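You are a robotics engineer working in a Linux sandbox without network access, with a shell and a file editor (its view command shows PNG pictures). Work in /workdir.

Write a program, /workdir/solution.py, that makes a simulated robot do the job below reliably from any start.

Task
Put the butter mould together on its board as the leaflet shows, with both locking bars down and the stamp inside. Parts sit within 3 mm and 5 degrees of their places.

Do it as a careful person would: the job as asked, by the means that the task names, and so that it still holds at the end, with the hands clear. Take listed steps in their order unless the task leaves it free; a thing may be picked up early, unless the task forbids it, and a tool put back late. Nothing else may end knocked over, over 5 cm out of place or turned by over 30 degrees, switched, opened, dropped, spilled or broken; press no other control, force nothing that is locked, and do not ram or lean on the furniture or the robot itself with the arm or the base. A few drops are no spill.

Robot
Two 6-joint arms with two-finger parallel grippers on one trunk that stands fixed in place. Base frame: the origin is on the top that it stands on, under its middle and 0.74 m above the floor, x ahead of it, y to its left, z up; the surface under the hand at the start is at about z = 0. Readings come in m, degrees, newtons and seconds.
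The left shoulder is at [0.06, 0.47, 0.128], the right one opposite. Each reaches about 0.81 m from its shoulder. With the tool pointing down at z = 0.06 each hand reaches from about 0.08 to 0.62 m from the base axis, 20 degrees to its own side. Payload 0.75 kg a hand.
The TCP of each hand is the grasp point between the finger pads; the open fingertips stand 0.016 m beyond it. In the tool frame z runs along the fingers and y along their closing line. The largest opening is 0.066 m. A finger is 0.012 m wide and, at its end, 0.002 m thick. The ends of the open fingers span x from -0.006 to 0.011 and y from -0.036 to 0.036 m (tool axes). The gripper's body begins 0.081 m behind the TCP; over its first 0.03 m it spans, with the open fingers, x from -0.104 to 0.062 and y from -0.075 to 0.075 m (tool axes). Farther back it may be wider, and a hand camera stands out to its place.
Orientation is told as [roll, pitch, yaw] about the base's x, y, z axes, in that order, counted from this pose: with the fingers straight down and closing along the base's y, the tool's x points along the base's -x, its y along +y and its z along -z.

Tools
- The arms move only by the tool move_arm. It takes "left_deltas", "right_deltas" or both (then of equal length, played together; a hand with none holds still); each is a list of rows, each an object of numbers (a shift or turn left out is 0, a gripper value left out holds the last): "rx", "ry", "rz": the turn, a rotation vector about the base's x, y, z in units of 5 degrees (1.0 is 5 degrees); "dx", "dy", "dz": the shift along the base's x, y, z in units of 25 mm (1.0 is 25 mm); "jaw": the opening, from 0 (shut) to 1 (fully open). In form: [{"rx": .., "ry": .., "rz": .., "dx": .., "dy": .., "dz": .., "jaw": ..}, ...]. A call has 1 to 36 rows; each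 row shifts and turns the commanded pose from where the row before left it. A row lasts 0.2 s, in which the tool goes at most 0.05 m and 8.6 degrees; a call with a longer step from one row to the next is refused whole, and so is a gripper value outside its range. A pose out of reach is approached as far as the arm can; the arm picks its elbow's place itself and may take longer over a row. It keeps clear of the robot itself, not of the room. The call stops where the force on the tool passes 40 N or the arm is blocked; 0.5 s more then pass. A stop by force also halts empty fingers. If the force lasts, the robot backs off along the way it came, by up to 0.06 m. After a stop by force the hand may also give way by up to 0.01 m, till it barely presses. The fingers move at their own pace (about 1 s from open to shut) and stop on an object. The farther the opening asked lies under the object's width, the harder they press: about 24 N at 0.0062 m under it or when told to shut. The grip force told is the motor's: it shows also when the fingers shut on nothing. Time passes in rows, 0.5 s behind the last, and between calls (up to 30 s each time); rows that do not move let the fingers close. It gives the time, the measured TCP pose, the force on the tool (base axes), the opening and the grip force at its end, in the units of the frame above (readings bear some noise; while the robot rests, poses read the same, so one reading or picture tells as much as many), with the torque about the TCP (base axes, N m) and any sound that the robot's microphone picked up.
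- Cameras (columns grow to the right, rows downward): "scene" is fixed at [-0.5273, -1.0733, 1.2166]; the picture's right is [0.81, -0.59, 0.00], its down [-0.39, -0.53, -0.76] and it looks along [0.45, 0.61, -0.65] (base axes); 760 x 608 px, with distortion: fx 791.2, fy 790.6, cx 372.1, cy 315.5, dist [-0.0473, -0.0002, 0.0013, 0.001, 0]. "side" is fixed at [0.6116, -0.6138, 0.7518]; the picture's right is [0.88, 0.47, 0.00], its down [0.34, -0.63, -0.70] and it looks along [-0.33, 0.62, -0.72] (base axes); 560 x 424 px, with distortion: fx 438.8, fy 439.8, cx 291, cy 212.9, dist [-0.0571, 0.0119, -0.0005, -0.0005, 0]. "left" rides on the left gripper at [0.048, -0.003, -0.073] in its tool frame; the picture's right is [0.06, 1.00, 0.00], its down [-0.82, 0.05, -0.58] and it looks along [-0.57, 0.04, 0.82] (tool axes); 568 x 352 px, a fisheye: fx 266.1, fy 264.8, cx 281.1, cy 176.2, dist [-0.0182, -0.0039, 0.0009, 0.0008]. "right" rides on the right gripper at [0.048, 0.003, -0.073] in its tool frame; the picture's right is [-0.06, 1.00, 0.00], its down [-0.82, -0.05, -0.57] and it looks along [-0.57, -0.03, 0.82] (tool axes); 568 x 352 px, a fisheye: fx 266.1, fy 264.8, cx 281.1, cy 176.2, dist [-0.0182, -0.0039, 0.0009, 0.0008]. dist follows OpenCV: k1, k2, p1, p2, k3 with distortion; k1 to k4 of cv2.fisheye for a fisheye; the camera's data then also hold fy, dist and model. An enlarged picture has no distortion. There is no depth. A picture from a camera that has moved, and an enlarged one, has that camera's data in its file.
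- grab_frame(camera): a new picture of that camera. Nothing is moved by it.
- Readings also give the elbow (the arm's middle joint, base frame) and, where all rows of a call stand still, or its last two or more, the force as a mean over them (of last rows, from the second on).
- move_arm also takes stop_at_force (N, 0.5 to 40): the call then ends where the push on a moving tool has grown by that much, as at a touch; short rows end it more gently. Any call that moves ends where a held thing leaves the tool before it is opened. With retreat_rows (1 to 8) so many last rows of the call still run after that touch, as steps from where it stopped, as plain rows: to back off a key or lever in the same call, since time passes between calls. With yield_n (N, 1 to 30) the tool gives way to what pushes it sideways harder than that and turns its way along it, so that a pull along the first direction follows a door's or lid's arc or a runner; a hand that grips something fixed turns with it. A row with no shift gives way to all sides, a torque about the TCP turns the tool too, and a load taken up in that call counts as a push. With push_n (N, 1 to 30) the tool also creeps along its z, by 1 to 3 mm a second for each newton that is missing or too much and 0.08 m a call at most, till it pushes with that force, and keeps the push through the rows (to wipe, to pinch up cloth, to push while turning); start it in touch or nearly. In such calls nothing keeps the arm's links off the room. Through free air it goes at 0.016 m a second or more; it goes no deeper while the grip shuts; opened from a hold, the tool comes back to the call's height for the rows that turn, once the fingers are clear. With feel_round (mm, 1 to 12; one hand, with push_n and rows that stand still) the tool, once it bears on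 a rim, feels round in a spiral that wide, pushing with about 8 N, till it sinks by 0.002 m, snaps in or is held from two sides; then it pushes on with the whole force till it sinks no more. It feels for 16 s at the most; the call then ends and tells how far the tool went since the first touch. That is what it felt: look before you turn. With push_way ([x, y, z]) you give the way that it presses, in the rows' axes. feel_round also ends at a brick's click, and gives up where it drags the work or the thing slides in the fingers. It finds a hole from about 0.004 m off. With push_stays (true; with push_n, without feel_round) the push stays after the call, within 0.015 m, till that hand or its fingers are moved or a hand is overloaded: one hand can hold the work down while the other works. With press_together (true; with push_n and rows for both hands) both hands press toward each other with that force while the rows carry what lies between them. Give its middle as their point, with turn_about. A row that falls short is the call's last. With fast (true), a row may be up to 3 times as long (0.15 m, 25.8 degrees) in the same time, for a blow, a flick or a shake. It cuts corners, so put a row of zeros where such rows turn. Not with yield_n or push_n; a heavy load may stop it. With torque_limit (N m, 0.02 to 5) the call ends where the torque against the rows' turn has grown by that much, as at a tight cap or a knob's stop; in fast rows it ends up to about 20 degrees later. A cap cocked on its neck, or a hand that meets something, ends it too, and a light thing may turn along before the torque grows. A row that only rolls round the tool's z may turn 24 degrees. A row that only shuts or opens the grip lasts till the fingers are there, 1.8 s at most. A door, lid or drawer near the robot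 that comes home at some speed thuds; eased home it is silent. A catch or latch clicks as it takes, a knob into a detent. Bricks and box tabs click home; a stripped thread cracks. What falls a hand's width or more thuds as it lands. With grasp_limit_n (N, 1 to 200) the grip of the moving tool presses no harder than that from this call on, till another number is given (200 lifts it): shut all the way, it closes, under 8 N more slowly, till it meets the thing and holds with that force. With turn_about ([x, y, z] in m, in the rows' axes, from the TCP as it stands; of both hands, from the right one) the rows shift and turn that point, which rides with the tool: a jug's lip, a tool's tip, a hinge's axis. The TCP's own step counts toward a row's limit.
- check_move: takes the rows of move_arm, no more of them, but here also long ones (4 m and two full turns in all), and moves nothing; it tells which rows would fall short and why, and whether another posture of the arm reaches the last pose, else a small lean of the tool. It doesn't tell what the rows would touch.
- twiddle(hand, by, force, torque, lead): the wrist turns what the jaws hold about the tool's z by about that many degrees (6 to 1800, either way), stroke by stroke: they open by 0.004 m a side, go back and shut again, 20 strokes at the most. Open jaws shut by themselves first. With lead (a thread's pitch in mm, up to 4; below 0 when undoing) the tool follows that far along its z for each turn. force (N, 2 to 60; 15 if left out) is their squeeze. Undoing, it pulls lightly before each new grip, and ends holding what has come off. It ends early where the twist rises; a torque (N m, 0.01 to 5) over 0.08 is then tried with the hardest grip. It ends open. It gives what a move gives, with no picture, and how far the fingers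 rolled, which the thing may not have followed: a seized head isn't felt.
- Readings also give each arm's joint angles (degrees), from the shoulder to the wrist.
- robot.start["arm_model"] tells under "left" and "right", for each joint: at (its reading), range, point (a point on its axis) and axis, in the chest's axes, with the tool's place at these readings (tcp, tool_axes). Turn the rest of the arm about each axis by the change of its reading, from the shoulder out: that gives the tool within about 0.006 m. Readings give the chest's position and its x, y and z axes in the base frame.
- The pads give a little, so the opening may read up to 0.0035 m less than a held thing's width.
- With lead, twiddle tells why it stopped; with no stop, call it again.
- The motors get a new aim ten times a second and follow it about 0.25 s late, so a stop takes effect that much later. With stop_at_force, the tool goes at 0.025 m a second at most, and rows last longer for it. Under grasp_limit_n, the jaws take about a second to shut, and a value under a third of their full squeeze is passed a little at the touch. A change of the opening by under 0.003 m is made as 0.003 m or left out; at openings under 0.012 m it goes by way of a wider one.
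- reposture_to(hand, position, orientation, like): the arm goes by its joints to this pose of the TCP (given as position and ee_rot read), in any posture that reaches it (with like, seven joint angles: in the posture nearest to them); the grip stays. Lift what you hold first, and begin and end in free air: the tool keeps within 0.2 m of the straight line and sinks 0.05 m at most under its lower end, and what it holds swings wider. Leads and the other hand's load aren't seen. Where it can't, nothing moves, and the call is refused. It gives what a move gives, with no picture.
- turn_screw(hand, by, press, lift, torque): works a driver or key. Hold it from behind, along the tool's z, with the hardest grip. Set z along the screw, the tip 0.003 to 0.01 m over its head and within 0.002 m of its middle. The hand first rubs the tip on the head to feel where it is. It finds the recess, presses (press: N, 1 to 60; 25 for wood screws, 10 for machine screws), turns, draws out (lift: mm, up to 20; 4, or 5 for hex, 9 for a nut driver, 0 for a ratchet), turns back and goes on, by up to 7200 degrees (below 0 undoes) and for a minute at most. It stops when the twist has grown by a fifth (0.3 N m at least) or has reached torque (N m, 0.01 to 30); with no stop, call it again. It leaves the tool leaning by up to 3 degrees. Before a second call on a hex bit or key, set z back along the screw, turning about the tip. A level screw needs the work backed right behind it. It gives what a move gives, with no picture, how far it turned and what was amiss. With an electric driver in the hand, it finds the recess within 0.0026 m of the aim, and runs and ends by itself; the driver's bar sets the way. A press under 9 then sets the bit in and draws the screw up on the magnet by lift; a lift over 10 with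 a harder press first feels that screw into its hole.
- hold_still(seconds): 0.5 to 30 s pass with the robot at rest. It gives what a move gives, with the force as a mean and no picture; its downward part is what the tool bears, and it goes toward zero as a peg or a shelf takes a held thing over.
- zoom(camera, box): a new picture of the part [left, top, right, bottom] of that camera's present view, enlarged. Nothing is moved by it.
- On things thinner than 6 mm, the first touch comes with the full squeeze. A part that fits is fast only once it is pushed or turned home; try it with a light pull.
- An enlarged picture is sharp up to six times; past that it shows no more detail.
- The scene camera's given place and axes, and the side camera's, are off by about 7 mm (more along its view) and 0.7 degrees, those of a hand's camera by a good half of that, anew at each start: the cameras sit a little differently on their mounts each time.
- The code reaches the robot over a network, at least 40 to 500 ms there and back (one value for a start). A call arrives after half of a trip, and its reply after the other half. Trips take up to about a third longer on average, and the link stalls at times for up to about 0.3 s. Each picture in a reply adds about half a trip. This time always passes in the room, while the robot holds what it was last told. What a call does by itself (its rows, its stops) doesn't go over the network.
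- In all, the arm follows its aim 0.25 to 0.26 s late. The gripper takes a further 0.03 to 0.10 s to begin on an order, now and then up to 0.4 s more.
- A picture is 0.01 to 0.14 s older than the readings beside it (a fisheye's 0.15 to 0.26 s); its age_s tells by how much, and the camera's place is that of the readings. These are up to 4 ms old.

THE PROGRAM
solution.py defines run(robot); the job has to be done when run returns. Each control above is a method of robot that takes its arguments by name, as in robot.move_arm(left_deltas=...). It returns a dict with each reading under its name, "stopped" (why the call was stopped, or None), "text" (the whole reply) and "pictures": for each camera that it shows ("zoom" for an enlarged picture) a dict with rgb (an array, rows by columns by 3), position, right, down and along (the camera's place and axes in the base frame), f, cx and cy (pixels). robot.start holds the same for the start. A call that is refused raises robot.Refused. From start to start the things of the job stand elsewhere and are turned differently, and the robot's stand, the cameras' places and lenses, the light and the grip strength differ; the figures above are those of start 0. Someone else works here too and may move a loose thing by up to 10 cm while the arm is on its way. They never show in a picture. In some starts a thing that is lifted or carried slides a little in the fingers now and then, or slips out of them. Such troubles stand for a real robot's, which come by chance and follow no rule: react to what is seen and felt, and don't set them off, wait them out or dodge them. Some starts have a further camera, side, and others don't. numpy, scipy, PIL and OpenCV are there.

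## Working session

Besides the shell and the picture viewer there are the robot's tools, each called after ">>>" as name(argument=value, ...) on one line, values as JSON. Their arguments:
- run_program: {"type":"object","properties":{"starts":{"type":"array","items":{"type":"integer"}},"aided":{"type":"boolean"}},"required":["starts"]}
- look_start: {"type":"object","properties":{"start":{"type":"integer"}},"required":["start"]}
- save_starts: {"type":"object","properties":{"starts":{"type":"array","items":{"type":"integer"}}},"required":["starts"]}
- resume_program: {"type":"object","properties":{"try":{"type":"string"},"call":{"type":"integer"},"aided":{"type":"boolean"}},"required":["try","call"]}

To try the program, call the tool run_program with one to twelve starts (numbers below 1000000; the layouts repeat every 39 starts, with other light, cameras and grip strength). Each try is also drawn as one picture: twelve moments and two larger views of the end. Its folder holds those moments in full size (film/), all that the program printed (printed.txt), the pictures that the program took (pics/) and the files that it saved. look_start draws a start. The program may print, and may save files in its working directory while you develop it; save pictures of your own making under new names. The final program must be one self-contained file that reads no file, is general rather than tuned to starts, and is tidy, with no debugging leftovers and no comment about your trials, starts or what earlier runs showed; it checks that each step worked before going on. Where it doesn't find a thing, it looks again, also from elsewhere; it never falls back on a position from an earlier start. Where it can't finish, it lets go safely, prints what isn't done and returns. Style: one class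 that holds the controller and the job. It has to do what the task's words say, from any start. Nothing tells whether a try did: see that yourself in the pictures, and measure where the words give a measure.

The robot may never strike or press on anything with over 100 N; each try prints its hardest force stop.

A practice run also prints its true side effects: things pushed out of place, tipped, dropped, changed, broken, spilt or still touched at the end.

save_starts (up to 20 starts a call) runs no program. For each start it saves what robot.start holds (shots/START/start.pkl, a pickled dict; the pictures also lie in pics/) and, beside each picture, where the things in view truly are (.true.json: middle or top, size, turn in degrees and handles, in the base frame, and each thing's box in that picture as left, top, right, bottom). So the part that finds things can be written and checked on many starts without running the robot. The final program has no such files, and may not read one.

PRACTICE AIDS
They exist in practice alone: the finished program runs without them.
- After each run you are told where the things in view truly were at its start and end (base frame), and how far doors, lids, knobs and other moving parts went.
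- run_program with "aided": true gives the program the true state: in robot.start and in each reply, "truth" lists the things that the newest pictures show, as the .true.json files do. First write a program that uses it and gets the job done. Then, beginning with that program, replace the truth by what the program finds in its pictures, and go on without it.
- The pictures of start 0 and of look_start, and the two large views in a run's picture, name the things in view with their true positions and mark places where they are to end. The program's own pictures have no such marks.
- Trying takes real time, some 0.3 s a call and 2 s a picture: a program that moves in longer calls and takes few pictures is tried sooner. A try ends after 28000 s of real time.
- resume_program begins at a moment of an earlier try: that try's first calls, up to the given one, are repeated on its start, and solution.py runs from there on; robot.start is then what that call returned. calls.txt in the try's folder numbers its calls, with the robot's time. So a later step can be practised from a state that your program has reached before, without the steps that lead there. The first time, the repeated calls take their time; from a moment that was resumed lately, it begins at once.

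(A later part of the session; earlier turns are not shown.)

```bash
cd /workdir; cat src/f_survey.py
```

```text
    # ---- Finding the parts ----

    def cover(self, view, parts, margin=0):
        """The pixels that the parts take up, grown or shrunk by a margin in pixels."""
        mask = np.zeros(view.wood.shape, np.uint8)
        for part in parts:
            for low, high in self.models[part.kind].hull:
                uv, local = self.project(view, carry(part.T, box_points(low, high, 30 * MM)))
                if (local[:, 2] > 0.02).any():
                    cv2.fillConvexPoly(mask, cv2.convexHull(np.round(uv[local[:, 2] > 0.02]).astype(np.int32)), 1)
        return (cv2.dilate if margin > 0 else cv2.erode)(mask, np.ones((2 * abs(margin) + 1,) * 2)) > 0

    def values_at(self, view, image, points):
        uv, local = self.project(view, points)
        return sample(image.astype(np.float32), uv) * (local[..., 2] > 0.02)

    def from_above(self, view, image, height):
        """A picture's values at the cells of the map, at a height over the table."""
        return self.values_at(view, image, lattice(MAP_X, MAP_Y, [height])).reshape(len(MAP_X), -1)

    @staticmethod
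    def rectangles(evidence, length, width, least):
        """The poses, the best first, at which a rectangle of the map is filled and its surroundings are not."""
        half = int(np.hypot(length, width) / 2 / CELL) + 4
        offsets = lattice(*[np.arange(-half, half + 1) * CELL] * 2, [0])
        yaws = np.linspace(0, np.pi, int(length / CELL), endpoint=False)
        scores = []
        for yaw in yaws:
            beyond = (np.abs(carry(upright(0, 0, 0, -yaw), offsets)[:, :2]) - [length / 2, width / 2]).max(1) / CELL
            inside, ring = np.clip(-beyond, 0, 1), np.clip(1.5 - np.abs(beyond - 2), 0, 1)
            scores.append(cv2.filter2D(evidence, -1, (inside / inside.sum() - ring / ring.sum()).reshape(2 * half + 1, -1)))
        score, turn = np.max(scores, axis=0), np.argmax(scores, axis=0)
        peaks = np.argwhere((score > least) & (score == cv2.dilate(score, np.ones((9, 9)))))
        peaks = sorted(map(tuple, peaks), key=lambda peak: -score[peak])
        return [upright(MAP_X[i], MAP_Y[j], 0, yaws[turn[i, j]]) for i, j in peaks[:4]]

    def patches(self, view, size):
        """Poses on the table at which a box would fill a patch of wood that nothing known explains."""
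        image = 1.0 * (view.wood & ~self.cover(view, self.parts)) - view.table
        evidence = np.min([self.from_above(view, image, share * size[2]) for share in (0.1, 0.35, 0.65, 0.9)], axis=0)
        return self.rectangles(np.minimum(evidence, 2 * self.table - 1), size[0], size[1], 0.9)

    def guesses(self, view, part):
        """Poses on the table that a lost part may have. One that was seen before may have fallen over since."""
        model = self.models[part.kind]
        turns = [upright(0, 0, 0, turn) for turn in (0, np.pi)[:1 + (part.kind == "side")]]
        spots = self.patches(view, model.size)
        if part is self.board:
            return [max(T, T @ upright(0, 0, 0, np.pi), key=lambda way: way[:3, 0] @ part.T[:3, 0]) for T in spots]
        poses = [T @ turn for T in spots for turn in turns]
        if part.T is None:
            return poses
        centres = [raised(T, model.size[2] / 2) for T in spots[:2]]
        centres += [raised(T, model.size[1] / 2) for T in self.patches(view, model.size[[0, 2, 1]])[:2]]
        for centre, turn, sign in itertools.product(centres, turns, (-1, 1)):
            T = centre @ turn @ pose(turn=(sign * FALLEN[part.kind] * DEG, 0, 0)) @ pose(-model.middle)
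            sight = centre[:3, 3] - view.eye.T[:3, 3]
            poses.append(pose(sight * (self.grounded(part.kind, T)[2, 3] - T[2, 3]) / sight[2]) @ T)
        return poses + [self.squared(part.kind, part.T)]

    def strange_edges(self, view):
        """A picture of the edges on wood that no known part explains, as doubled directions, and of the table."""
        slopes = [cv2.Sobel(view.tones, -1, *order) / 8 for order in ((1, 0), (0, 1))]
        way = ((slopes[0] + 1j * slopes[1]) ** 2).sum(2)
        wanted = cv2.dilate(np.uint8(view.wood), np.ones((5, 5))) * ~view.robot
        for e in self.edges_of([view], self.parts):
            uv = np.round(self.project(view, carry(e.part.T, e.point))[0]).astype(np.int32)
            cv2.polylines(wanted, np.split(uv, np.flatnonzero(np.diff(e.edge)) + 1), False, 0, 5)
        way *= wanted / (np.abs(way) + 16)
        return np.dstack([way.real, way.imag, view.table]).astype(np.float32)

    def likeness(self, poses, marks, views, images):
        """For each pose of a part's middle, how well the marks on its edges and inside it suit the strange edges."""
        total = -10.0 * (self.clearance(poses, self.obstacles(), np.zeros((1, 3))) < 2 * MM)
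        for view, image in zip(views, images):
            local = inv(view.eye.T) @ poses
            turn, shift = local[:, :3, :3].transpose(0, 2, 1), local[:, None, :3, 3]
            edge, inside = marks.point @ turn + shift, marks.inside @ turn + shift
            on, within = (sample(image, p[..., :2] / np.maximum(p[..., 2:], 1e-3) * view.f + view.centre) for p in (edge, inside))
            sight = shift @ local[:, :3, :3] + marks.point
            seen = np.minimum((sight * marks.face1).sum(2), (sight * marks.face2).sum(2)) < 0
            normal = unit(np.cross(edge, marks.along @ turn)[..., :2]) @ [1, 1j]
            total += (seen * np.minimum((normal ** 2 * (on[..., :2] @ [1, -1j])).real, 1)).mean(1) - within[..., 2].mean(1)
        return total

    def swarm(self, model, seeds, count):
        """Random poses of a part's middle round the seeds, with any face down."""
        random = self.random
        seeds = random.choice(seeds, count) @ pose(model.middle)
        angles = random.normal(0, (20, 10, 40), (count, 3)) + random.integers(0, 4, (count, 3)) * [90, 0, 180]
        angles[:, 1] += 90 * (random.random(count) < 0.1)
        angles[:, 2] += np.arctan2(seeds[:, 1, 0], seeds[:, 0, 0]) / DEG
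        places = seeds[:, :2, 3] + random.normal(size=(count, 2)) * random.uniform(0.02, 0.1, (count, 1))
        return pose(np.c_[places, random.uniform(0.01, 0.1, count)], Rotation.from_euler("xyz", angles * DEG).as_rotvec())

    def hunt(self, views, part, seeds):
        """Poses near the seeds at which a part explains strange edges, bred from a swarm with one picture of each camera."""
        model, random = self.models[part.kind], self.random
        showing = [view for view in views if self.values_at(view, np.ones_like(view.wood), part.T[:3, 3] * [1, 1, 0])]
        views = {view.eye: view for view in random.permutation(showing or views)}.values()
        sharp = [self.strange_edges(view) for view in views]
        chosen = random.choice(np.flatnonzero(model.convex), 50, replace=False)
        marks = Record(point=model.point[chosen] - model.middle, along=model.along[chosen], face1=model.face1[chosen],
                       face2=model.face2[chosen], inside=random.uniform(-0.4, 0.4, (15, 3)) * model.size)
        lever = np.hypot(model.size[[1, 0, 0]], model.size[[2, 2, 1]]) / 2
        poses = self.swarm(model, seeds, 10000)
        for blur, count in HUNT:
            widths = [np.clip(blur * MM * view.f / np.linalg.norm((part.T - view.eye.T)[:3, 3]), 1, 25) for view in views]
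            images = [cv2.GaussianBlur(image, (0, 0), w) * np.float32([w / 2, w / 2, 1]) for image, w in zip(sharp, widths)]
            scores = self.likeness(poses, marks, views, images)
            best = np.argsort(-scores)[:count]
            poses, scores = poses[best], scores[best]
            for _ in range(30):
                steps = random.normal(0, 1.2 * blur * MM, (count, 6)) * (random.random((count, 6)) < 0.4)
                brood = poses @ pose(steps[:, :3], steps[:, 3:] / lever)
                trial = self.likeness(brood, marks, views, images)
                poses[trial > scores], scores = brood[trial > scores], np.maximum(trial, scores)
        return list(poses[np.argsort(-scores)[:4]] @ pose(-model.middle))

    def assess(self, views, group, T):
        """Fits a part, with those that it carries, to the pictures from a guess. Gives the pose with its quality."""
        model, last = self.models[group[0].kind], group[0].T
        group = [Record(kind=part.kind, seat=part.seat, T=T if part.seat is None else T @ part.seat) for part in group]
        edges = self.adjust(views, group, [self.tie(part, 10, group[0]) for part in group], (10, 7, 5, 3, 2, 2))
        pixels, T = [], group[0].T
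        for view in views:
            known, ring = self.cover(view, self.parts, 1), self.cover(view, group, 4) & ~self.cover(view, group, 2)
            inner = self.cover(view, group, -2) & ~known & ~view.robot
            pixels.append(np.array([inner, ring, view.wood & ~known, view.table | known])[:, inner | ring])
        inner, ring, wood, ground = np.hstack(pixels)
        flaws = 0.8 * (share_of(~wood, inner) + share_of(wood, ring)) + (share_of(ground, ring) < 0.3)
        flaws += self.clearance([T], self.obstacles(), model.middle[None])[0] < 2 * MM or not self.on_table([T], model.middle[None], 5)[0]
        if T[2, 2] < 0.999:
            flaws += 0.02 * (T[2, 2] < -0.7) + 0.3 * min(np.linalg.norm((T - last)[:2, 3]), 0.07)
        return Record(T=T, quality=self.support(edges, group[0], np.sort(model.size)[1:].sum() * 0.4 / MM) - flaws)

    def best_fit(self, views, group, poses):
        fits = [self.assess(views, group, T) for T in poses]
        return max(fits, key=lambda fit: fit.quality, default=Record(T=group[0].T, quality=-9))

    def search(self, views, group):
        """The best fit for a lost part. With several pictures, poses off the table are hunted for as well."""
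        part = group[0]
        fits = [self.best_fit([view], group, self.guesses(view, part)) for view in views]
        if len(views) == 1:
            return fits[0]
        seeds = [fit.T for fit in fits if fit.quality > 0.3]
        if part.T is None or part is self.board:
            return self.best_fit(views, group, seeds)
        best = self.best_fit(views, group, seeds + [part.T])
        for _ in range(5):
            if best.quality < 0.9:
                best = self.best_fit(views, group, [best.T] + self.hunt(views, part, seeds + [part.T] * (len(seeds) + 1)))
        changes = [pose((shift * MM, 0, 0), (roll * DEG, 0, 0)) for shift, roll in ((0, 0), (-20, 0), (20, 0), (0, -8), (0, 8))]
        return self.best_fit(views, group, [T @ change for T in self.flips(part.kind, best.T) for change in changes])

    def discover(self, views, least):
        """Takes in the lost parts that the pictures show, the surest first."""
        while True:
            groups = [[part] + [other for other in self.lost if part is self.board and other.seat is not None]
                      for part in {part.kind: part for part in self.lost if part.seat is None}.values()]
            fits = [(self.search(views, group), group) for group in groups]
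            fit, group = max(fits, key=lambda option: option[0].quality, default=(None, None))
            if not fit or fit.quality < least:
                return
            for part in group:
                part.T = fit.T if part.seat is None else fit.T @ part.seat
            self.parts, self.lost = self.parts + group, without(self.lost, group)

    def find_seated(self, view):
        """Takes in a part that was lost above its place and has dropped into it."""
        for part in [part for part in self.lost if part.T is not None and self.board in self.parts]:
            for seat in self.free_seats(part.kind):
                trial = Record(kind=part.kind, T=self.board.T @ seat, seat=seat)
                if part in self.lost and (np.abs(gap(trial.T, part.T)) < spread((30, 30, 150), 45)).all():
                    if self.support(self.adjust([view], [trial], [self.tie(trial)], (3, 2)), trial, 30) > 0.85:
                        part.T, part.seat = trial.T, seat
                        self.parts, self.lost = self.parts + [part], without(self.lost, [part])

    def forget(self, part):
        """Counts a part as lost, and with the board all that it carries."""
        part.seat = None
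        gone = [other for other in self.parts if other is part or part is self.board and other.seat is not None]
        self.parts, self.lost = without(self.parts, gone), self.lost + gone

    def drop_absent(self, view):
        """Forgets the parts in whose place the picture shows the table."""
        for part in without(self.parts, [arm.held for arm in self.arms]):
            inner = self.cover(view, [part], -2) & ~view.robot
            if part in self.parts and inner.sum() > 150 and share_of(view.table, inner) > (0.1 if part is self.board else 0.35):
                self.forget(part)

    def align(self, view, doubt):
        """Fits a camera to the parts that are known. Gives whether it shows enough of them."""
        eye, start, parts = view.eye, view.eye.T, without(self.parts, [arm.held for arm in self.arms])
        self.turn_eye(view, parts, 3 * np.hypot(doubt[3], doubt[0] / start[2, 3]))
        edges = self.adjust([view], parts, [(eye, None, start, doubt)], WIDE_SPANS)
        aligned = sum(e.outline.sum() * (self.support(edges, e.part) > 0.6) for e in edges) > 50
        if not aligned:
            eye.T = start
        return aligned

    def scan(self):
        """Takes a round of pictures with all cameras and searches them. Gives the views that could be placed."""
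        missed = [part.T[:3, 3] * [1, 1, 0] for part in self.lost if part.T is not None and self.parts]
        close = [arm.eye for arm in self.arms if arm.eye.doubt[3] < 0.7 * DEG
                 and any(np.hypot(*(place - arm.tool[:3, 3])[:2]) < 0.15 for place in missed)]
        eyes = list(dict.fromkeys(close + self.fixed[:1] + [arm.eye for arm in self.arms] + self.fixed))
        priors, known, views = [(eye, None, eye.T, eye.doubt) for eye in eyes], list(self.parts), []
        for eye in eyes:
            if eye in self.fixed:
                balls = [(place, 0.18) for place in missed[:2]] + [((0.22, y, 0), 0.4) for y in (0, -0.3, 0.3)]
                pictures = [self.snap_around(eye, *ball) for ball in balls]
            else:
                pictures = [self.snap(eye, shares) for shares in (WIDE, NEAR)]
            for view in filter(None, pictures):
                placed = any(other.eye is eye for other in views)
                if placed or self.align(view, eye.doubt + spread(0 if known else 15, 0)) or eye in close + self.fixed[:1]:
                    views.append(view)
                    self.drop_absent(view)
                    known = without(known, self.lost)
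                    self.find_seated(view)
                    self.discover([view], 0.84)
                    ties = [self.tie(part, 1 if part in known else 30) for part in self.parts]
                    edges = self.adjust(views, self.parts, priors + ties, (5, 3, 2, 2))
        for part in without(self.parts, known + [self.board]):
            if part.seat is None and self.support(edges, part) < 0.9:
                self.forget(part)
        self.discover(views, 0.7)
        for eye in self.fixed:
            if len(self.parts) > 3 and any(view.eye is eye for view in views):
                eye.doubt = spread(1, 0.05)
        for arm in self.arms:
            if any(view.eye is arm.eye for view in views):
                self.learn_bias(arm, arm.eye.T @ inv(arm.mount))
        return views

    def find_leaflet(self, views):
        """The leaflet stands on the part of the table where the cameras see paper and none sees the table."""
        table = np.max([self.from_above(view, view.table, 0) for view in views], axis=0) > 0.5
        paper = np.max([self.from_above(view, view.paper | view.wood, 0) for view in views], axis=0)
        outline = max(cv2.findContours(table.astype(np.uint8), cv2.RETR_EXTERNAL, cv2.CHAIN_APPROX_SIMPLE)[0], key=cv2.contourArea)
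        within = cv2.fillConvexPoly(np.zeros(table.shape, np.uint8), cv2.convexHull(outline), 1)
        self.table = within.astype(np.float32)
        width, depth = LEAFLET_FOOT
        for T in self.rectangles(np.where(table, -1, paper * within).astype(np.float32), width, depth, 0.8)[:1]:
            back = np.sign(T[:2, 1] @ (T[:2, 3] - self.board.T[:2, 3]))
            front = T @ upright(0, -back * depth / 2, 0, back * np.pi / 2)
            options = np.array([front @ upright(x * MM, y * MM, 0, yaw * DEG) for x, y, yaw in lattice(
                np.arange(-12, 13, 4), np.arange(-60, 61, 5), np.arange(-3, 4))])
            score = 0
            for margin, weight in ((-5 * MM, -2), (5 * MM, 1)):
                rim = np.r_[lattice([0], np.linspace(-0.48, 0.48, 10) * width, [-margin]),
                            lattice([0], [-width / 2 - margin, width / 2 + margin], np.linspace(0.01, 0.2, 8))]
                points = carry(pose(turn=(0, LEAFLET_LEAN, 0)), rim) @ options[:, :3, :3].transpose(0, 2, 1) + options[:, None, :3, 3]
                score += weight * sum(self.values_at(view, view.table, points).sum(1) for view in views)
            self.leaflet = options[score.argmax()]
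            self.wall = upright(0, 0, 0, np.round(yaw_of(front) / (np.pi / 2)) * np.pi / 2)
            self.wall[:3, 3] = self.wall[:3, 0] * (lattice(MAP_X, MAP_Y, [0])[within.ravel() > 0] @ self.wall[:3, 0]).max()

    def stations(self):
        """Places (arm, pose) to look from: over the spots where parts were lost, then round the table."""
        places = []
        for part in [part for part in self.lost if part.T is not None][:1]:
            arm = min(self.arms, key=lambda arm: self.to_polar(arm, part.T)[1])
            bearing, distance = self.to_polar(arm, part.T)[:2]
            places += [(arm, bearing, np.clip(distance, 0.24, 0.5), roll) for roll in (0, 120 * DEG, -120 * DEG)]
        places += [(arm, -np.sign(arm.shoulder[1]) * bearing * DEG, 0.27, 0) for bearing in (50, 85, 20, 115) for arm in self.arms]
        places = [(arm, self.from_polar(arm, [bearing, distance, 0.2, roll, 0, 0])) for arm, bearing, distance, roll in places]
        return [(arm, goal) for arm, goal in places if self.stance(arm, [goal], self.obstacles(arm.held)) < 3]

    def survey(self):
        """Finds the lost parts and the leaflet, looking from more places as long as something is missing."""
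        for step, (arm, goal) in enumerate([(None, None)] * 2 + self.stations()):
            for other in without(self.arms, [arm]) if step else []:
                self.park(other)
            if arm:
                self.travel(arm, goal)
            views = self.scan()
            if self.leaflet is None and self.board in self.parts:
                self.find_leaflet(views + [self.snap(self.fixed[0], WIDE)])
            if not self.lost and (self.leaflet is not None or step):
                return
        raise RuntimeError("cannot find the " + " and the ".join(part.kind for part in self.lost))
```

```bash
cd /workdir; cat src/g_job.py src/h_act.py
```

```text
    # ---- Planning ----

    def holds(self, kind, T):
        """The ways to hold a part that rests at the pose T, with the turns in which it can then be set down.

        A part that lies flat or upside down is stood on end. One that stands on end is taken aslant
        by its faces and stood upright. Only one that stands upright on the table is taken to its place.
        """
        _, thickness, height = self.models[kind].size
        frame, width, depth, behind = pose((0, 0, GRIP_HEIGHT[kind] * MM)), GRIP_WIDTH[kind] * MM, 60 * MM, 0
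        turns, tilts, shifts, rests = (0, 180), (24, 32, 40, 48, 56), (0, -20, 20), [np.eye(4)]
        if T[2, 2] > 0.75:
            turns, tilts, depth = range(0, 360, 30 if kind == "stamp" else 180), (0, 8, 16, 24, 32), 46 * MM
            shifts = {"side": (0, -25, 25), "bar": (0, -10, 10)}.get(kind, (0,))
        elif kind == "stamp":
            turns, tilts, shifts = (90, 270), (56, 64, 72), (0,)
        elif tilt_of(T, 0) > 45 * DEG:
            rests = [self.grounded(kind, pose(turn=(0, sign * np.pi / 2, 0))) for sign in (-1, 1)]
            frame, up = pose((0, 0, height), (np.pi, 0, 0)) @ frame, np.sign(T[2, 1])
            if T[2, 2] > -0.75:
                frame = pose((0, up * (1.5 * MM - thickness / 2), height / 2), (-up * np.pi / 2, 0, 0))
                width, depth, behind, tilts = height, 30 * MM, FINGERTIP, (18, 26, 34, 40)
                shifts = {"end": (-20, 20), "bar": (0, -10, 10)}.get(kind, (0,))
        seats = T[2, 2] > 0.75 and self.plain(kind, T)
        holds = [Record(T=frame @ upright(shift * MM, 0, 0, turn * DEG) @ pose(turn=(0, tilt * DEG, 0)) @ raised(DOWN, behind),
                        cost=2 * bool(shift), width=width, depth=depth, rests=rests, seats=seats)
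                 for turn in turns for tilt in {*tilts, *np.negative(tilts)} for shift in shifts]
        boxes = [(np.eye(4), *box) for box in self.models[kind].hull]
        room = self.clearance([hold.T for hold in holds], boxes, self.hand_points[self.hand_points[:, 2] < -59 * MM])
        return [hold for hold, free in zip(holds, room)
                if free > 4 * MM and max(carry(rest @ hold.T, self.hand_points)[:, 2].min() for rest in rests) > 6 * MM]

    def presses(self, part):
        """The ways to press the shut fingertips on a part, as holds of no width."""
        holds = []
        for share in (0, -0.4, 0.4):
            above = carry(raised(part.T, 0.2), self.models[part.kind].size * [share, 0, 0.5])
            top = above - [0, 0, 0.2 * self.ray_hits(above, above - [[0, 0, 0.2]], [part])[0]]
            holds += [inv(part.T) @ upright(*top, turn) @ pose(turn=(0, tilt, 0)) @ raised(DOWN, FINGERTIP)
                      for turn, tilt in lattice(range(0, 360, 45), (0, -20, 20)) * DEG]
        return [Record(T=T, cost=0, width=0, depth=25 * MM, seats=False) for T in holds]

    def stance(self, arm, tools, boxes, load=None):
        """The cost of working at the first of the poses, coming from the others. The camera had best see the table."""
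        cost = (off_down(tools[0]) / (17 * DEG)) ** 2 + (max(off_down(tools[0] @ arm.mount) - 60 * DEG, 0) / (12 * DEG)) ** 2
        strain = max(self.strain(arm, tool) for tool in tools)
        return np.inf if strain >= 100 else cost + strain + self.crowding(self.hand_clearance(tools, boxes, load).min())

    def pick_options(self, part, T, holds=None):
        """The ways (cost, arm, hold) to take a part that rests at the pose T, the cheapest first."""
        boxes, options = self.obstacles(part), []
        for hold, arm in itertools.product(holds or self.holds(part.kind, T), self.arms):
            tools = [T @ hold.T, withdrawn(T, hold.T, 0.04 if hold.seats else hold.depth + APPROACH)]
            options.append((hold.cost + self.stance(arm, tools, boxes, finger_points(hold.width)), arm, hold))
        return sorted((option for option in options if option[0] < 60), key=lambda option: option[0])

    def best_move(self, part, options, goals, lift):
        """The cheapest (cost, arm, hold, goal) that brings the part from one of the options to one of the goals."""
        best, boxes = (np.inf, None, None, None), self.obstacles(part)
        for (cost, arm, hold), goal in itertools.product(options, goals):
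            if cost < best[0]:
                total = cost + self.stance(arm, [goal @ hold.T, withdrawn(goal, hold.T, lift)], boxes)
                best = min(best, (total, arm, hold, goal), key=lambda option: option[0])
        return best

    @staticmethod
    def seats(kind):
        """The poses on the board in which a part fills one of its places: only a side has one way round."""
        return [upright(x * MM, y * MM, z * MM, (turn + more) * DEG) for x, y, z, turn in PLACES[kind]
                for more in (0, 180)[:1 + (kind != "side")]]

    def seated(self, kind):
        return [part for part in self.parts if part.kind == kind and part.seat is not None]

    def own_seat(self, part):
        return min(self.seats(part.kind), key=lambda seat: np.abs(seat - part.seat).sum())

    def free_seats(self, kind):
        return [seat for seat in self.seats(kind)
                if all(np.linalg.norm((seat - part.seat)[:3, 3]) > 0.01 for part in self.seated(kind))]

    def wedged(self):
        return [side for side in self.seated("side") if tilt_of(side.seat) > JAMMED / 2]

    def on_table(self, poses, points, margin=10):
        """For each pose, whether the points that it carries are within the table's edges, by a margin of cells."""
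        inner = cv2.erode(self.table, np.ones((2 * margin + 1,) * 2), borderValue=0)
        cells = (np.array([carry(T, points) for T in poses])[..., :2] - [MAP_X[0], MAP_Y[0]]) / CELL
        return sample(inner, cells[..., ::-1]).min(1) > 0.5

    def haul(self, part):
        """A move that draws a part over the table, led by the fingertips on it, to where it can be taken."""
        model, boxes = self.models[part.kind], self.obstacles(part)
        middle, options = carry(part.T, model.middle), self.pick_options(part, part.T, self.presses(part))
        best = (np.inf, None, None, None)
        for distance, bearing in lattice((0.06, 0.11), np.arange(0, 360, 20) * DEG):
            way = upright(0, 0, 0, bearing)[:3, 0]
            path = [pose(way * share) @ part.T for share in np.linspace(0, distance, 8)]
            room = self.clearance(path, boxes, model.body)
            if room.min() > min(room[0], 10 * MM) - 2 * MM and self.on_table(path[-1:], model.body)[0]:
                leading = [option for option in options if way @ ((part.T @ option[2].T)[:3, 3] - middle) > -10 * MM]
                first = self.best_move(part, leading, path[-1:], 0.04)
                onward = self.pick_options(part, self.squared(part.kind, path[-1])) or [(np.inf, None, None)]
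                best = min(best, (first[0] + onward[0][0], *first[1:]), key=lambda option: option[0])
        return best

    def relay(self, part, options, goals, lift):
        """A move that sets the part down on a free spot, from where one of the arms gets it on toward a goal."""
        hold, body = options[0][2], self.models[part.kind].body
        cells = lattice(MAP_X, MAP_Y)[self.table.ravel() > 0]
        far = np.max([np.linalg.norm(cells - arm.shoulder[:2], axis=1) for arm in self.arms], axis=0)
        chosen = self.random.choice(np.flatnonzero(far < 0.8), 1500)
        spots = [upright(*cells[k], 0, self.random.uniform(0, 2 * np.pi)) @ hold.rests[k % len(hold.rests)] for k in chosen]
        room = self.clearance(spots, self.obstacles(part), body) * self.on_table(spots, body)
        cramped = np.maximum(0.06 - room, 0) + np.maximum((0.14 if hold.seats else 0.22) - np.hypot(*cells[chosen].T), 0)
        order = np.argsort(np.maximum(far[chosen], 0.52 if hold.seats else 0.7) + 2 * cramped)
        best = (np.inf, None, None, None)
        for index in order[room[order] > 0.02][:150]:
            first = self.best_move(part, options, [spots[index]], 0.04)
            total = first[0] + self.crowding(room[index] / 2)
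            if total < best[0]:
                onward = self.pick_options(part, spots[index]) or [(np.inf, None, None)]
                total += self.best_move(part, onward, goals, lift)[0] if spots[index][2, 2] > 0.5 else onward[0][0]
                best = min(best, (total, *first[1:]), key=lambda option: option[0])
            if best[0] < 1.5:
                break
        return best

    def plan(self, kind):
        """The next move for a part of this kind: (part, arm, hold, goal, seat). Only its last move has a seat."""
        goals, lift = [self.board.T @ seat for seat in self.free_seats(kind)], ENTRIES[kind][0][0] * MM + 0.01
        held = [(arm.held, [(0, arm, Record(**{**vars(arm.hold), "T": inv(arm.grip)}))]) for arm in self.arms if arm.held]
        loose = [part for part in self.parts if part.kind == kind and part.seat is None]
        moves = [(self.best_move(part, [option for option in options if option[2].seats], goals, lift), part, options)
                 for part, options in held or [(part, self.pick_options(part, part.T)) for part in loose]]
        for move, part, options in sorted(moves, key=lambda item: item[0][0]):
            direct = move
            if move[0] > 6 and options:
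                other = self.relay(part, options, goals, lift)
                move = other if other[0] + 5 < move[0] else move
            taking = min((option[0] for option in options if option[1:] == move[1:3]), default=np.inf)
            if taking > 15 and not held:
                other = self.haul(part)
                move = other if other[0] + 5 < taking else move
            if move[1]:
                return (part, *move[1:], inv(self.board.T) @ move[3] if move is direct else None)
        raise RuntimeError(f"no arm can bring the {kind} to its place")

    # ---- Taking and setting ----

    def confirm(self, arm, part, zooms, fixed=False):
        """Looks at a part from the hand, and makes sure that it is where it was thought to be."""
        edges = self.look(arm, part.T[:3, 3], zooms, fixed)
        if self.support(edges, part) < 0.6:
            if part is not arm.held:
                self.forget(part)
            raise LookupError(f"the {part.kind} is not where it was")
        return edges

    def check_way_round(self, part, edges):
        """Makes sure that the part's grooves and notches are on the sides on which they were thought to be."""
        fits, poses, others = [], self.flips(part.kind, part.T), without(self.parts, [part])
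        for T in poses:
            turned = Record(kind=part.kind, T=T)
            seen = [self.visible_edges(e.view, turned, others + [turned]) for e in edges if e.part is part]
            fits.append(self.support([self.match_edges(e, 2.5) for e in seen if len(e.point)], turned) - 0.05 * (T[2, 2] < -0.7))
        if max(fits) > fits[0] + 0.03:
            part.T = poses[np.argmax(fits)]
            raise LookupError(f"the {part.kind} is the other way round")

    def grasp(self, arm, part, hold):
        arrived = self.settle(arm, part.T @ hold.T, spread((1.2, 1.2, 2), 1))
        if arrived:
            self.set_fingers(arm, 0)
        if not arrived or abs(arm.opening - hold.width + 1 * MM) > 3 * MM:
            raise LookupError(f"the fingers missed the {part.kind}")

    def pick(self, arm, part, hold):
        self.travel(arm, withdrawn(part.T, hold.T, hold.depth + APPROACH), hold.width + 30 * MM)
        self.confirm(arm, part, (WIDE,))
        self.settle(arm, withdrawn(part.T, hold.T, hold.depth), spread((3, 3, 5), 1.5), hold.width + 15 * MM)
        edges = self.confirm(arm, part, (NEAR,))
        if part.kind in ("side", "bar"):
            self.check_way_round(part, edges)
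        if not hold.seats:
            self.settle(arm, withdrawn(part.T, hold.T, hold.depth - 6 * MM), spread((1, 1, 3), 1))
            self.confirm(arm, part, (NEAR, WIDE))
        try:
            self.grasp(arm, part, hold)
        except LookupError:
            arm.mishaps.append(arm.tool)
            self.forget(part)
            raise
        arm.held, arm.hold, arm.grip, arm.taken_from = part, hold, inv(arm.tool) @ part.T, part.T
        self.follow(arm, [raised(arm.tool, 0.04)])
        self.confirm(arm, part, (NEAR, WIDE))

    def unload(self, arm):
        """Takes back the push with which the hand bears on something."""
        self.send(arm, [np.r_[0, 0, np.clip(arm.force[2] / STIFFNESS, 0, 12 * MM), 0, 0, 0]])

    def release(self, arm, seat):
        """Takes the load off the part, opens the fingers a little and draws them off it."""
        self.unload(arm)
        part, arm.held = arm.held, None
        part.seat, part.T = seat, self.squared(part.kind, part.T) if seat is None else part.T
        self.set_fingers(arm, arm.hold.width + (10 if part.kind == "bar" and seat is not None else 18) * MM)
        self.follow(arm, [withdrawn(part.T, inv(part.T) @ arm.tool, distance) for distance in (0.015, 0.05)])

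    def true_seat(self, part, seat):
        """The seat's pose, moved with the grooves and notches of the sides as these really stand."""
        sides = self.seated("side")
        if part.kind == "side":
            return self.board.T @ seat
        nominal = np.array([[seat[0, 3], side.seat[1, 3], 70 * MM] for side in sides])
        actual = np.array([carry(inv(self.board.T) @ side.T @ inv(side.seat), point) for side, point in zip(sides, nominal)])
        shift, line = (actual - nominal).mean(0), actual[1] - actual[0]
        return self.board.T @ pose(seat[:3, 3] + shift * [1, 1, 0], (0, 0, -line[0] / line[1])) @ pose(-seat[:3, 3]) @ seat

    def steer(self, arm, goal, sink, gain, turns=(1, 1, 1)):
        """One step that sinks the held part and corrects its place and its turn toward the goal."""
        T = arm.held.T
        miss = twist(T, goal)
        turn = gap(T, goal)[3:]
        turn = T[:3, :3] @ (np.sign(turn) * np.clip(0.8 * (np.abs(turn) - 0.25 * DEG), 0, 2.5 * DEG) * turns)
        shift = np.r_[np.clip(gain * miss[:2], -4 * MM, 4 * MM), -sink]
        self.nudge(arm, np.r_[shift + np.cross(turn, arm.tool[:3, 3] - T[:3, 3]), turn])

    def work_in(self, arm, seat, lead):
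        """Lowers the held part along its entry, feeling sideways where it rests on a rim. Gives whether it got home."""
        part, stuck, baseline = arm.held, 0, []
        for height, shift, tilt in ENTRIES[part.kind]:
            level = 0
            for _ in range(24):
                frame = self.true_seat(part, seat) @ lead
                goal = frame @ pose((shift * MM, 0, height * MM), (0, tilt * DEG, 0)) @ inv(lead)
                miss = carry(inv(frame), part.T[:3, 3]) - [shift * MM, 0, height * MM]
                load = arm.force[2] - np.median(baseline or [arm.force[2]])
                self.trace(part, frame, lead, height, load, stuck)
                if load < 3:
                    stuck, level = 0, level + (miss[2] < 0.9 * MM)
                    if height and miss[2] < 0.9 * MM and (abs(miss[0]) < 0.8 * MM or level > 3):
                        break
                    sink = np.clip(miss[2] - 4 * MM, 2 * MM, 6 * MM) if height == 0 or miss[2] > 2 * MM else max(miss[2], 0)
                    self.steer(arm, goal, sink, 0.6)
                    if len(baseline) < 3:
                        baseline.append(arm.force[2])
                elif height == 0 and miss[2] < 1.5 * MM:
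                    return True
                elif stuck < len(SEARCH):
                    if stuck % 4 == 0 and self.support(self.look(arm, goal[:3, 3], (NEAR,)), self.board) < 0.5:
                        return False
                    goal = frame @ pose((0, SEARCH[stuck] * MM, 0)) @ inv(frame) @ goal
                    self.steer(arm, goal, np.clip((4.5 - load) / STIFFNESS, 0, 1 * MM), 1.0, (1, 0, 1))
                    stuck += 1
                else:
                    return False
            else:
                return False
        return False

    def trace(self, *a):
        pass

    def insert(self, arm, seat):
        """Sets the held part into its place and lets go of it. Gives whether that worked."""
        part = arm.held
        height, shift, tilt = ENTRIES[part.kind][0]
        lead = upright(0, 0, 0, 90 * DEG if part.kind == "stamp" else 0)
        if (inv(arm.grip) @ arm.mount)[:3, 3] @ lead[:3, 0] < 0:
            lead = lead @ upright(0, 0, 0, np.pi)

        def above(extra):
            start = lead @ pose((shift * MM, 0, height * MM + extra), (0, tilt * DEG, 0)) @ inv(lead)
            return self.true_seat(part, seat) @ start @ inv(arm.grip)

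        self.travel(arm, above(0.03))
        self.confirm(arm, self.board, (NEAR, WIDE))
        for _ in range(5):
            self.settle(arm, above(0.011), spread((2, 2, 4), 1))
            edges = self.confirm(arm, self.board, (NEAR, WIDE), fixed=True)
            if self.wedged():
                break
            if self.support(edges, part) > 0.65 and self.work_in(arm, seat, lead):
                self.steer(arm, part.T, 2.5 * MM, 0)
                self.look(arm, part.T[:3, 3], (NEAR, WIDE))
                body = self.models[part.kind].body
                if (carry(inv(self.board.T @ seat) @ part.T, body) - body)[:, 2].max() < 3 * MM:
                    self.release(arm, seat)
                    return True
            self.unload(arm)
            self.follow(arm, [raised(arm.tool, above(0.011)[2, 3] - arm.tool[2, 3])], pace=8 * MM)
        return False

    def set_down(self, arm, goal):
        """Sets the held part on the table, square to it."""
        self.travel(arm, raised(goal, 0.035) @ inv(arm.grip))
        for height in (0.018, 0.01):
            self.look(arm, arm.held.T[:3, 3], (NEAR, WIDE), fixed=True)
            self.settle(arm, raised(goal, height) @ inv(arm.grip), spread((5, 5, 4), 0.8))
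        baseline = arm.force[2]
        for _ in range(14):
            self.steer(arm, goal, 2.5 * MM, 0)
            if arm.force[2] - baseline > (3.5 if arm.held.T[2, 3] - goal[2, 3] < 3 * MM else 8):
                break
        self.release(arm, None)

    def drag(self, arm, part, hold, goal):
        """Presses the shut fingertips on a part and draws it to the goal. It may turn on the way, so it is found anew."""
        self.travel(arm, withdrawn(part.T, hold.T, hold.depth + APPROACH), 0)
        self.confirm(arm, part, (NEAR, WIDE))
        self.settle(arm, withdrawn(part.T, hold.T, 5 * MM), spread(2, 2))
        self.send(arm, np.zeros((6, 6)), push_n=6)
        self.send(arm, [twist(part.T, goal) / 14] * 14, push_n=6)
        self.follow(arm, [raised(arm.tool, 0.1)], 30 * MM)
        part.T = goal
        self.forget(part)
        self.survey()

    def straighten(self, side):
        """Closes the fingers loosely round a side that has wedged aslant, so that it stands up again."""
        seat = self.own_seat(side)
        options = self.pick_options(side, self.board.T @ seat)
        if not options:
            raise RuntimeError("no arm can straighten a side")
        _, arm, hold = options[0]
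        self.park(*without(self.arms, [arm]))
        self.travel(arm, withdrawn(self.board.T @ seat, hold.T, hold.depth + APPROACH), hold.width + 30 * MM)
        for depth in (hold.depth, 0):
            self.confirm(arm, self.board, (NEAR, WIDE))
            self.settle(arm, withdrawn(self.board.T @ seat, hold.T, depth), spread((1.2, 1.2, 3), 1))
        for play in (1, 18):
            self.set_fingers(arm, hold.width + play * MM)
        self.follow(arm, [raised(arm.tool, 0.05)])
        self.confirm(arm, self.board, (NEAR, WIDE))
        if side in self.wedged():
            arm.mishaps.append(self.board.T @ seat @ hold.T)
            raise LookupError("a side still stands aslant")

    def move_part(self, kind):
        part, arm, hold, goal, seat = self.plan(kind)
        self.park(*without(self.arms, [arm]))
        if hold.width == 0:
            return self.drag(arm, part, hold, goal)
        if arm.held is None:
            self.pick(arm, part, hold)
        if seat is None:
            self.set_down(arm, goal)
        elif not self.insert(arm, seat):
            arm.mishaps.append(goal @ hold.T)
            self.set_down(arm, self.squared(kind, arm.taken_from))
            raise LookupError(f"the {kind} did not go into its place")
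        self.confirm(arm, part, (NEAR, WIDE))

    # ---- The job ----

    def draw_back(self):
        """Lifts the hands straight up and clear of the parts; an empty hand first lets go of what it may touch."""
        for arm in self.arms:
            if arm.tool[2, 3] < 0.15:
                if arm.held is None and arm.opening < 35 * MM:
                    self.set_fingers(arm, max(arm.opening + 10 * MM, 26 * MM))
                self.follow(arm, [raised(arm.tool, 0.17 - arm.tool[2, 3])], pace=10 * MM)

    def left_to_do(self):
        return [kind for kind in PLACES for part in self.parts + self.lost
                if part.kind == kind and (part.seat is None or part in self.lost)]

    def assemble(self):
        for _ in range(SETBACKS):
            try:
                self.draw_back()
                self.survey()
                while self.left_to_do():
                    if self.wedged() and not any(arm.held for arm in self.arms):
                        self.straighten(self.wedged()[0])
                    else:
                        self.move_part(self.left_to_do()[0])
                return
            except LookupError as setback:
                print(f"Looking again: {setback}.")
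        raise RuntimeError("too many setbacks")

    def put_away(self, arm):
        """Puts back what the hand still holds and takes the arm out of the way."""
        for _ in range(3):
            try:
                self.draw_back()
                if arm.held:
                    self.set_down(arm, self.squared(arm.held.kind, arm.taken_from))
                return self.park(arm)
            except (LookupError, self.robot.Refused) as trouble:
                print(f"While clearing away: {trouble}.")

    def job(self):
        try:
            for arm in self.arms:
                self.find_mount(arm)
            self.assemble()
            print("The mould is put together.")
        except (RuntimeError, self.robot.Refused) as trouble:
            print(f"Giving up: {trouble}. Not in place: {', '.join(self.left_to_do())}.")
        for arm in self.arms:
            self.put_away(arm)
```

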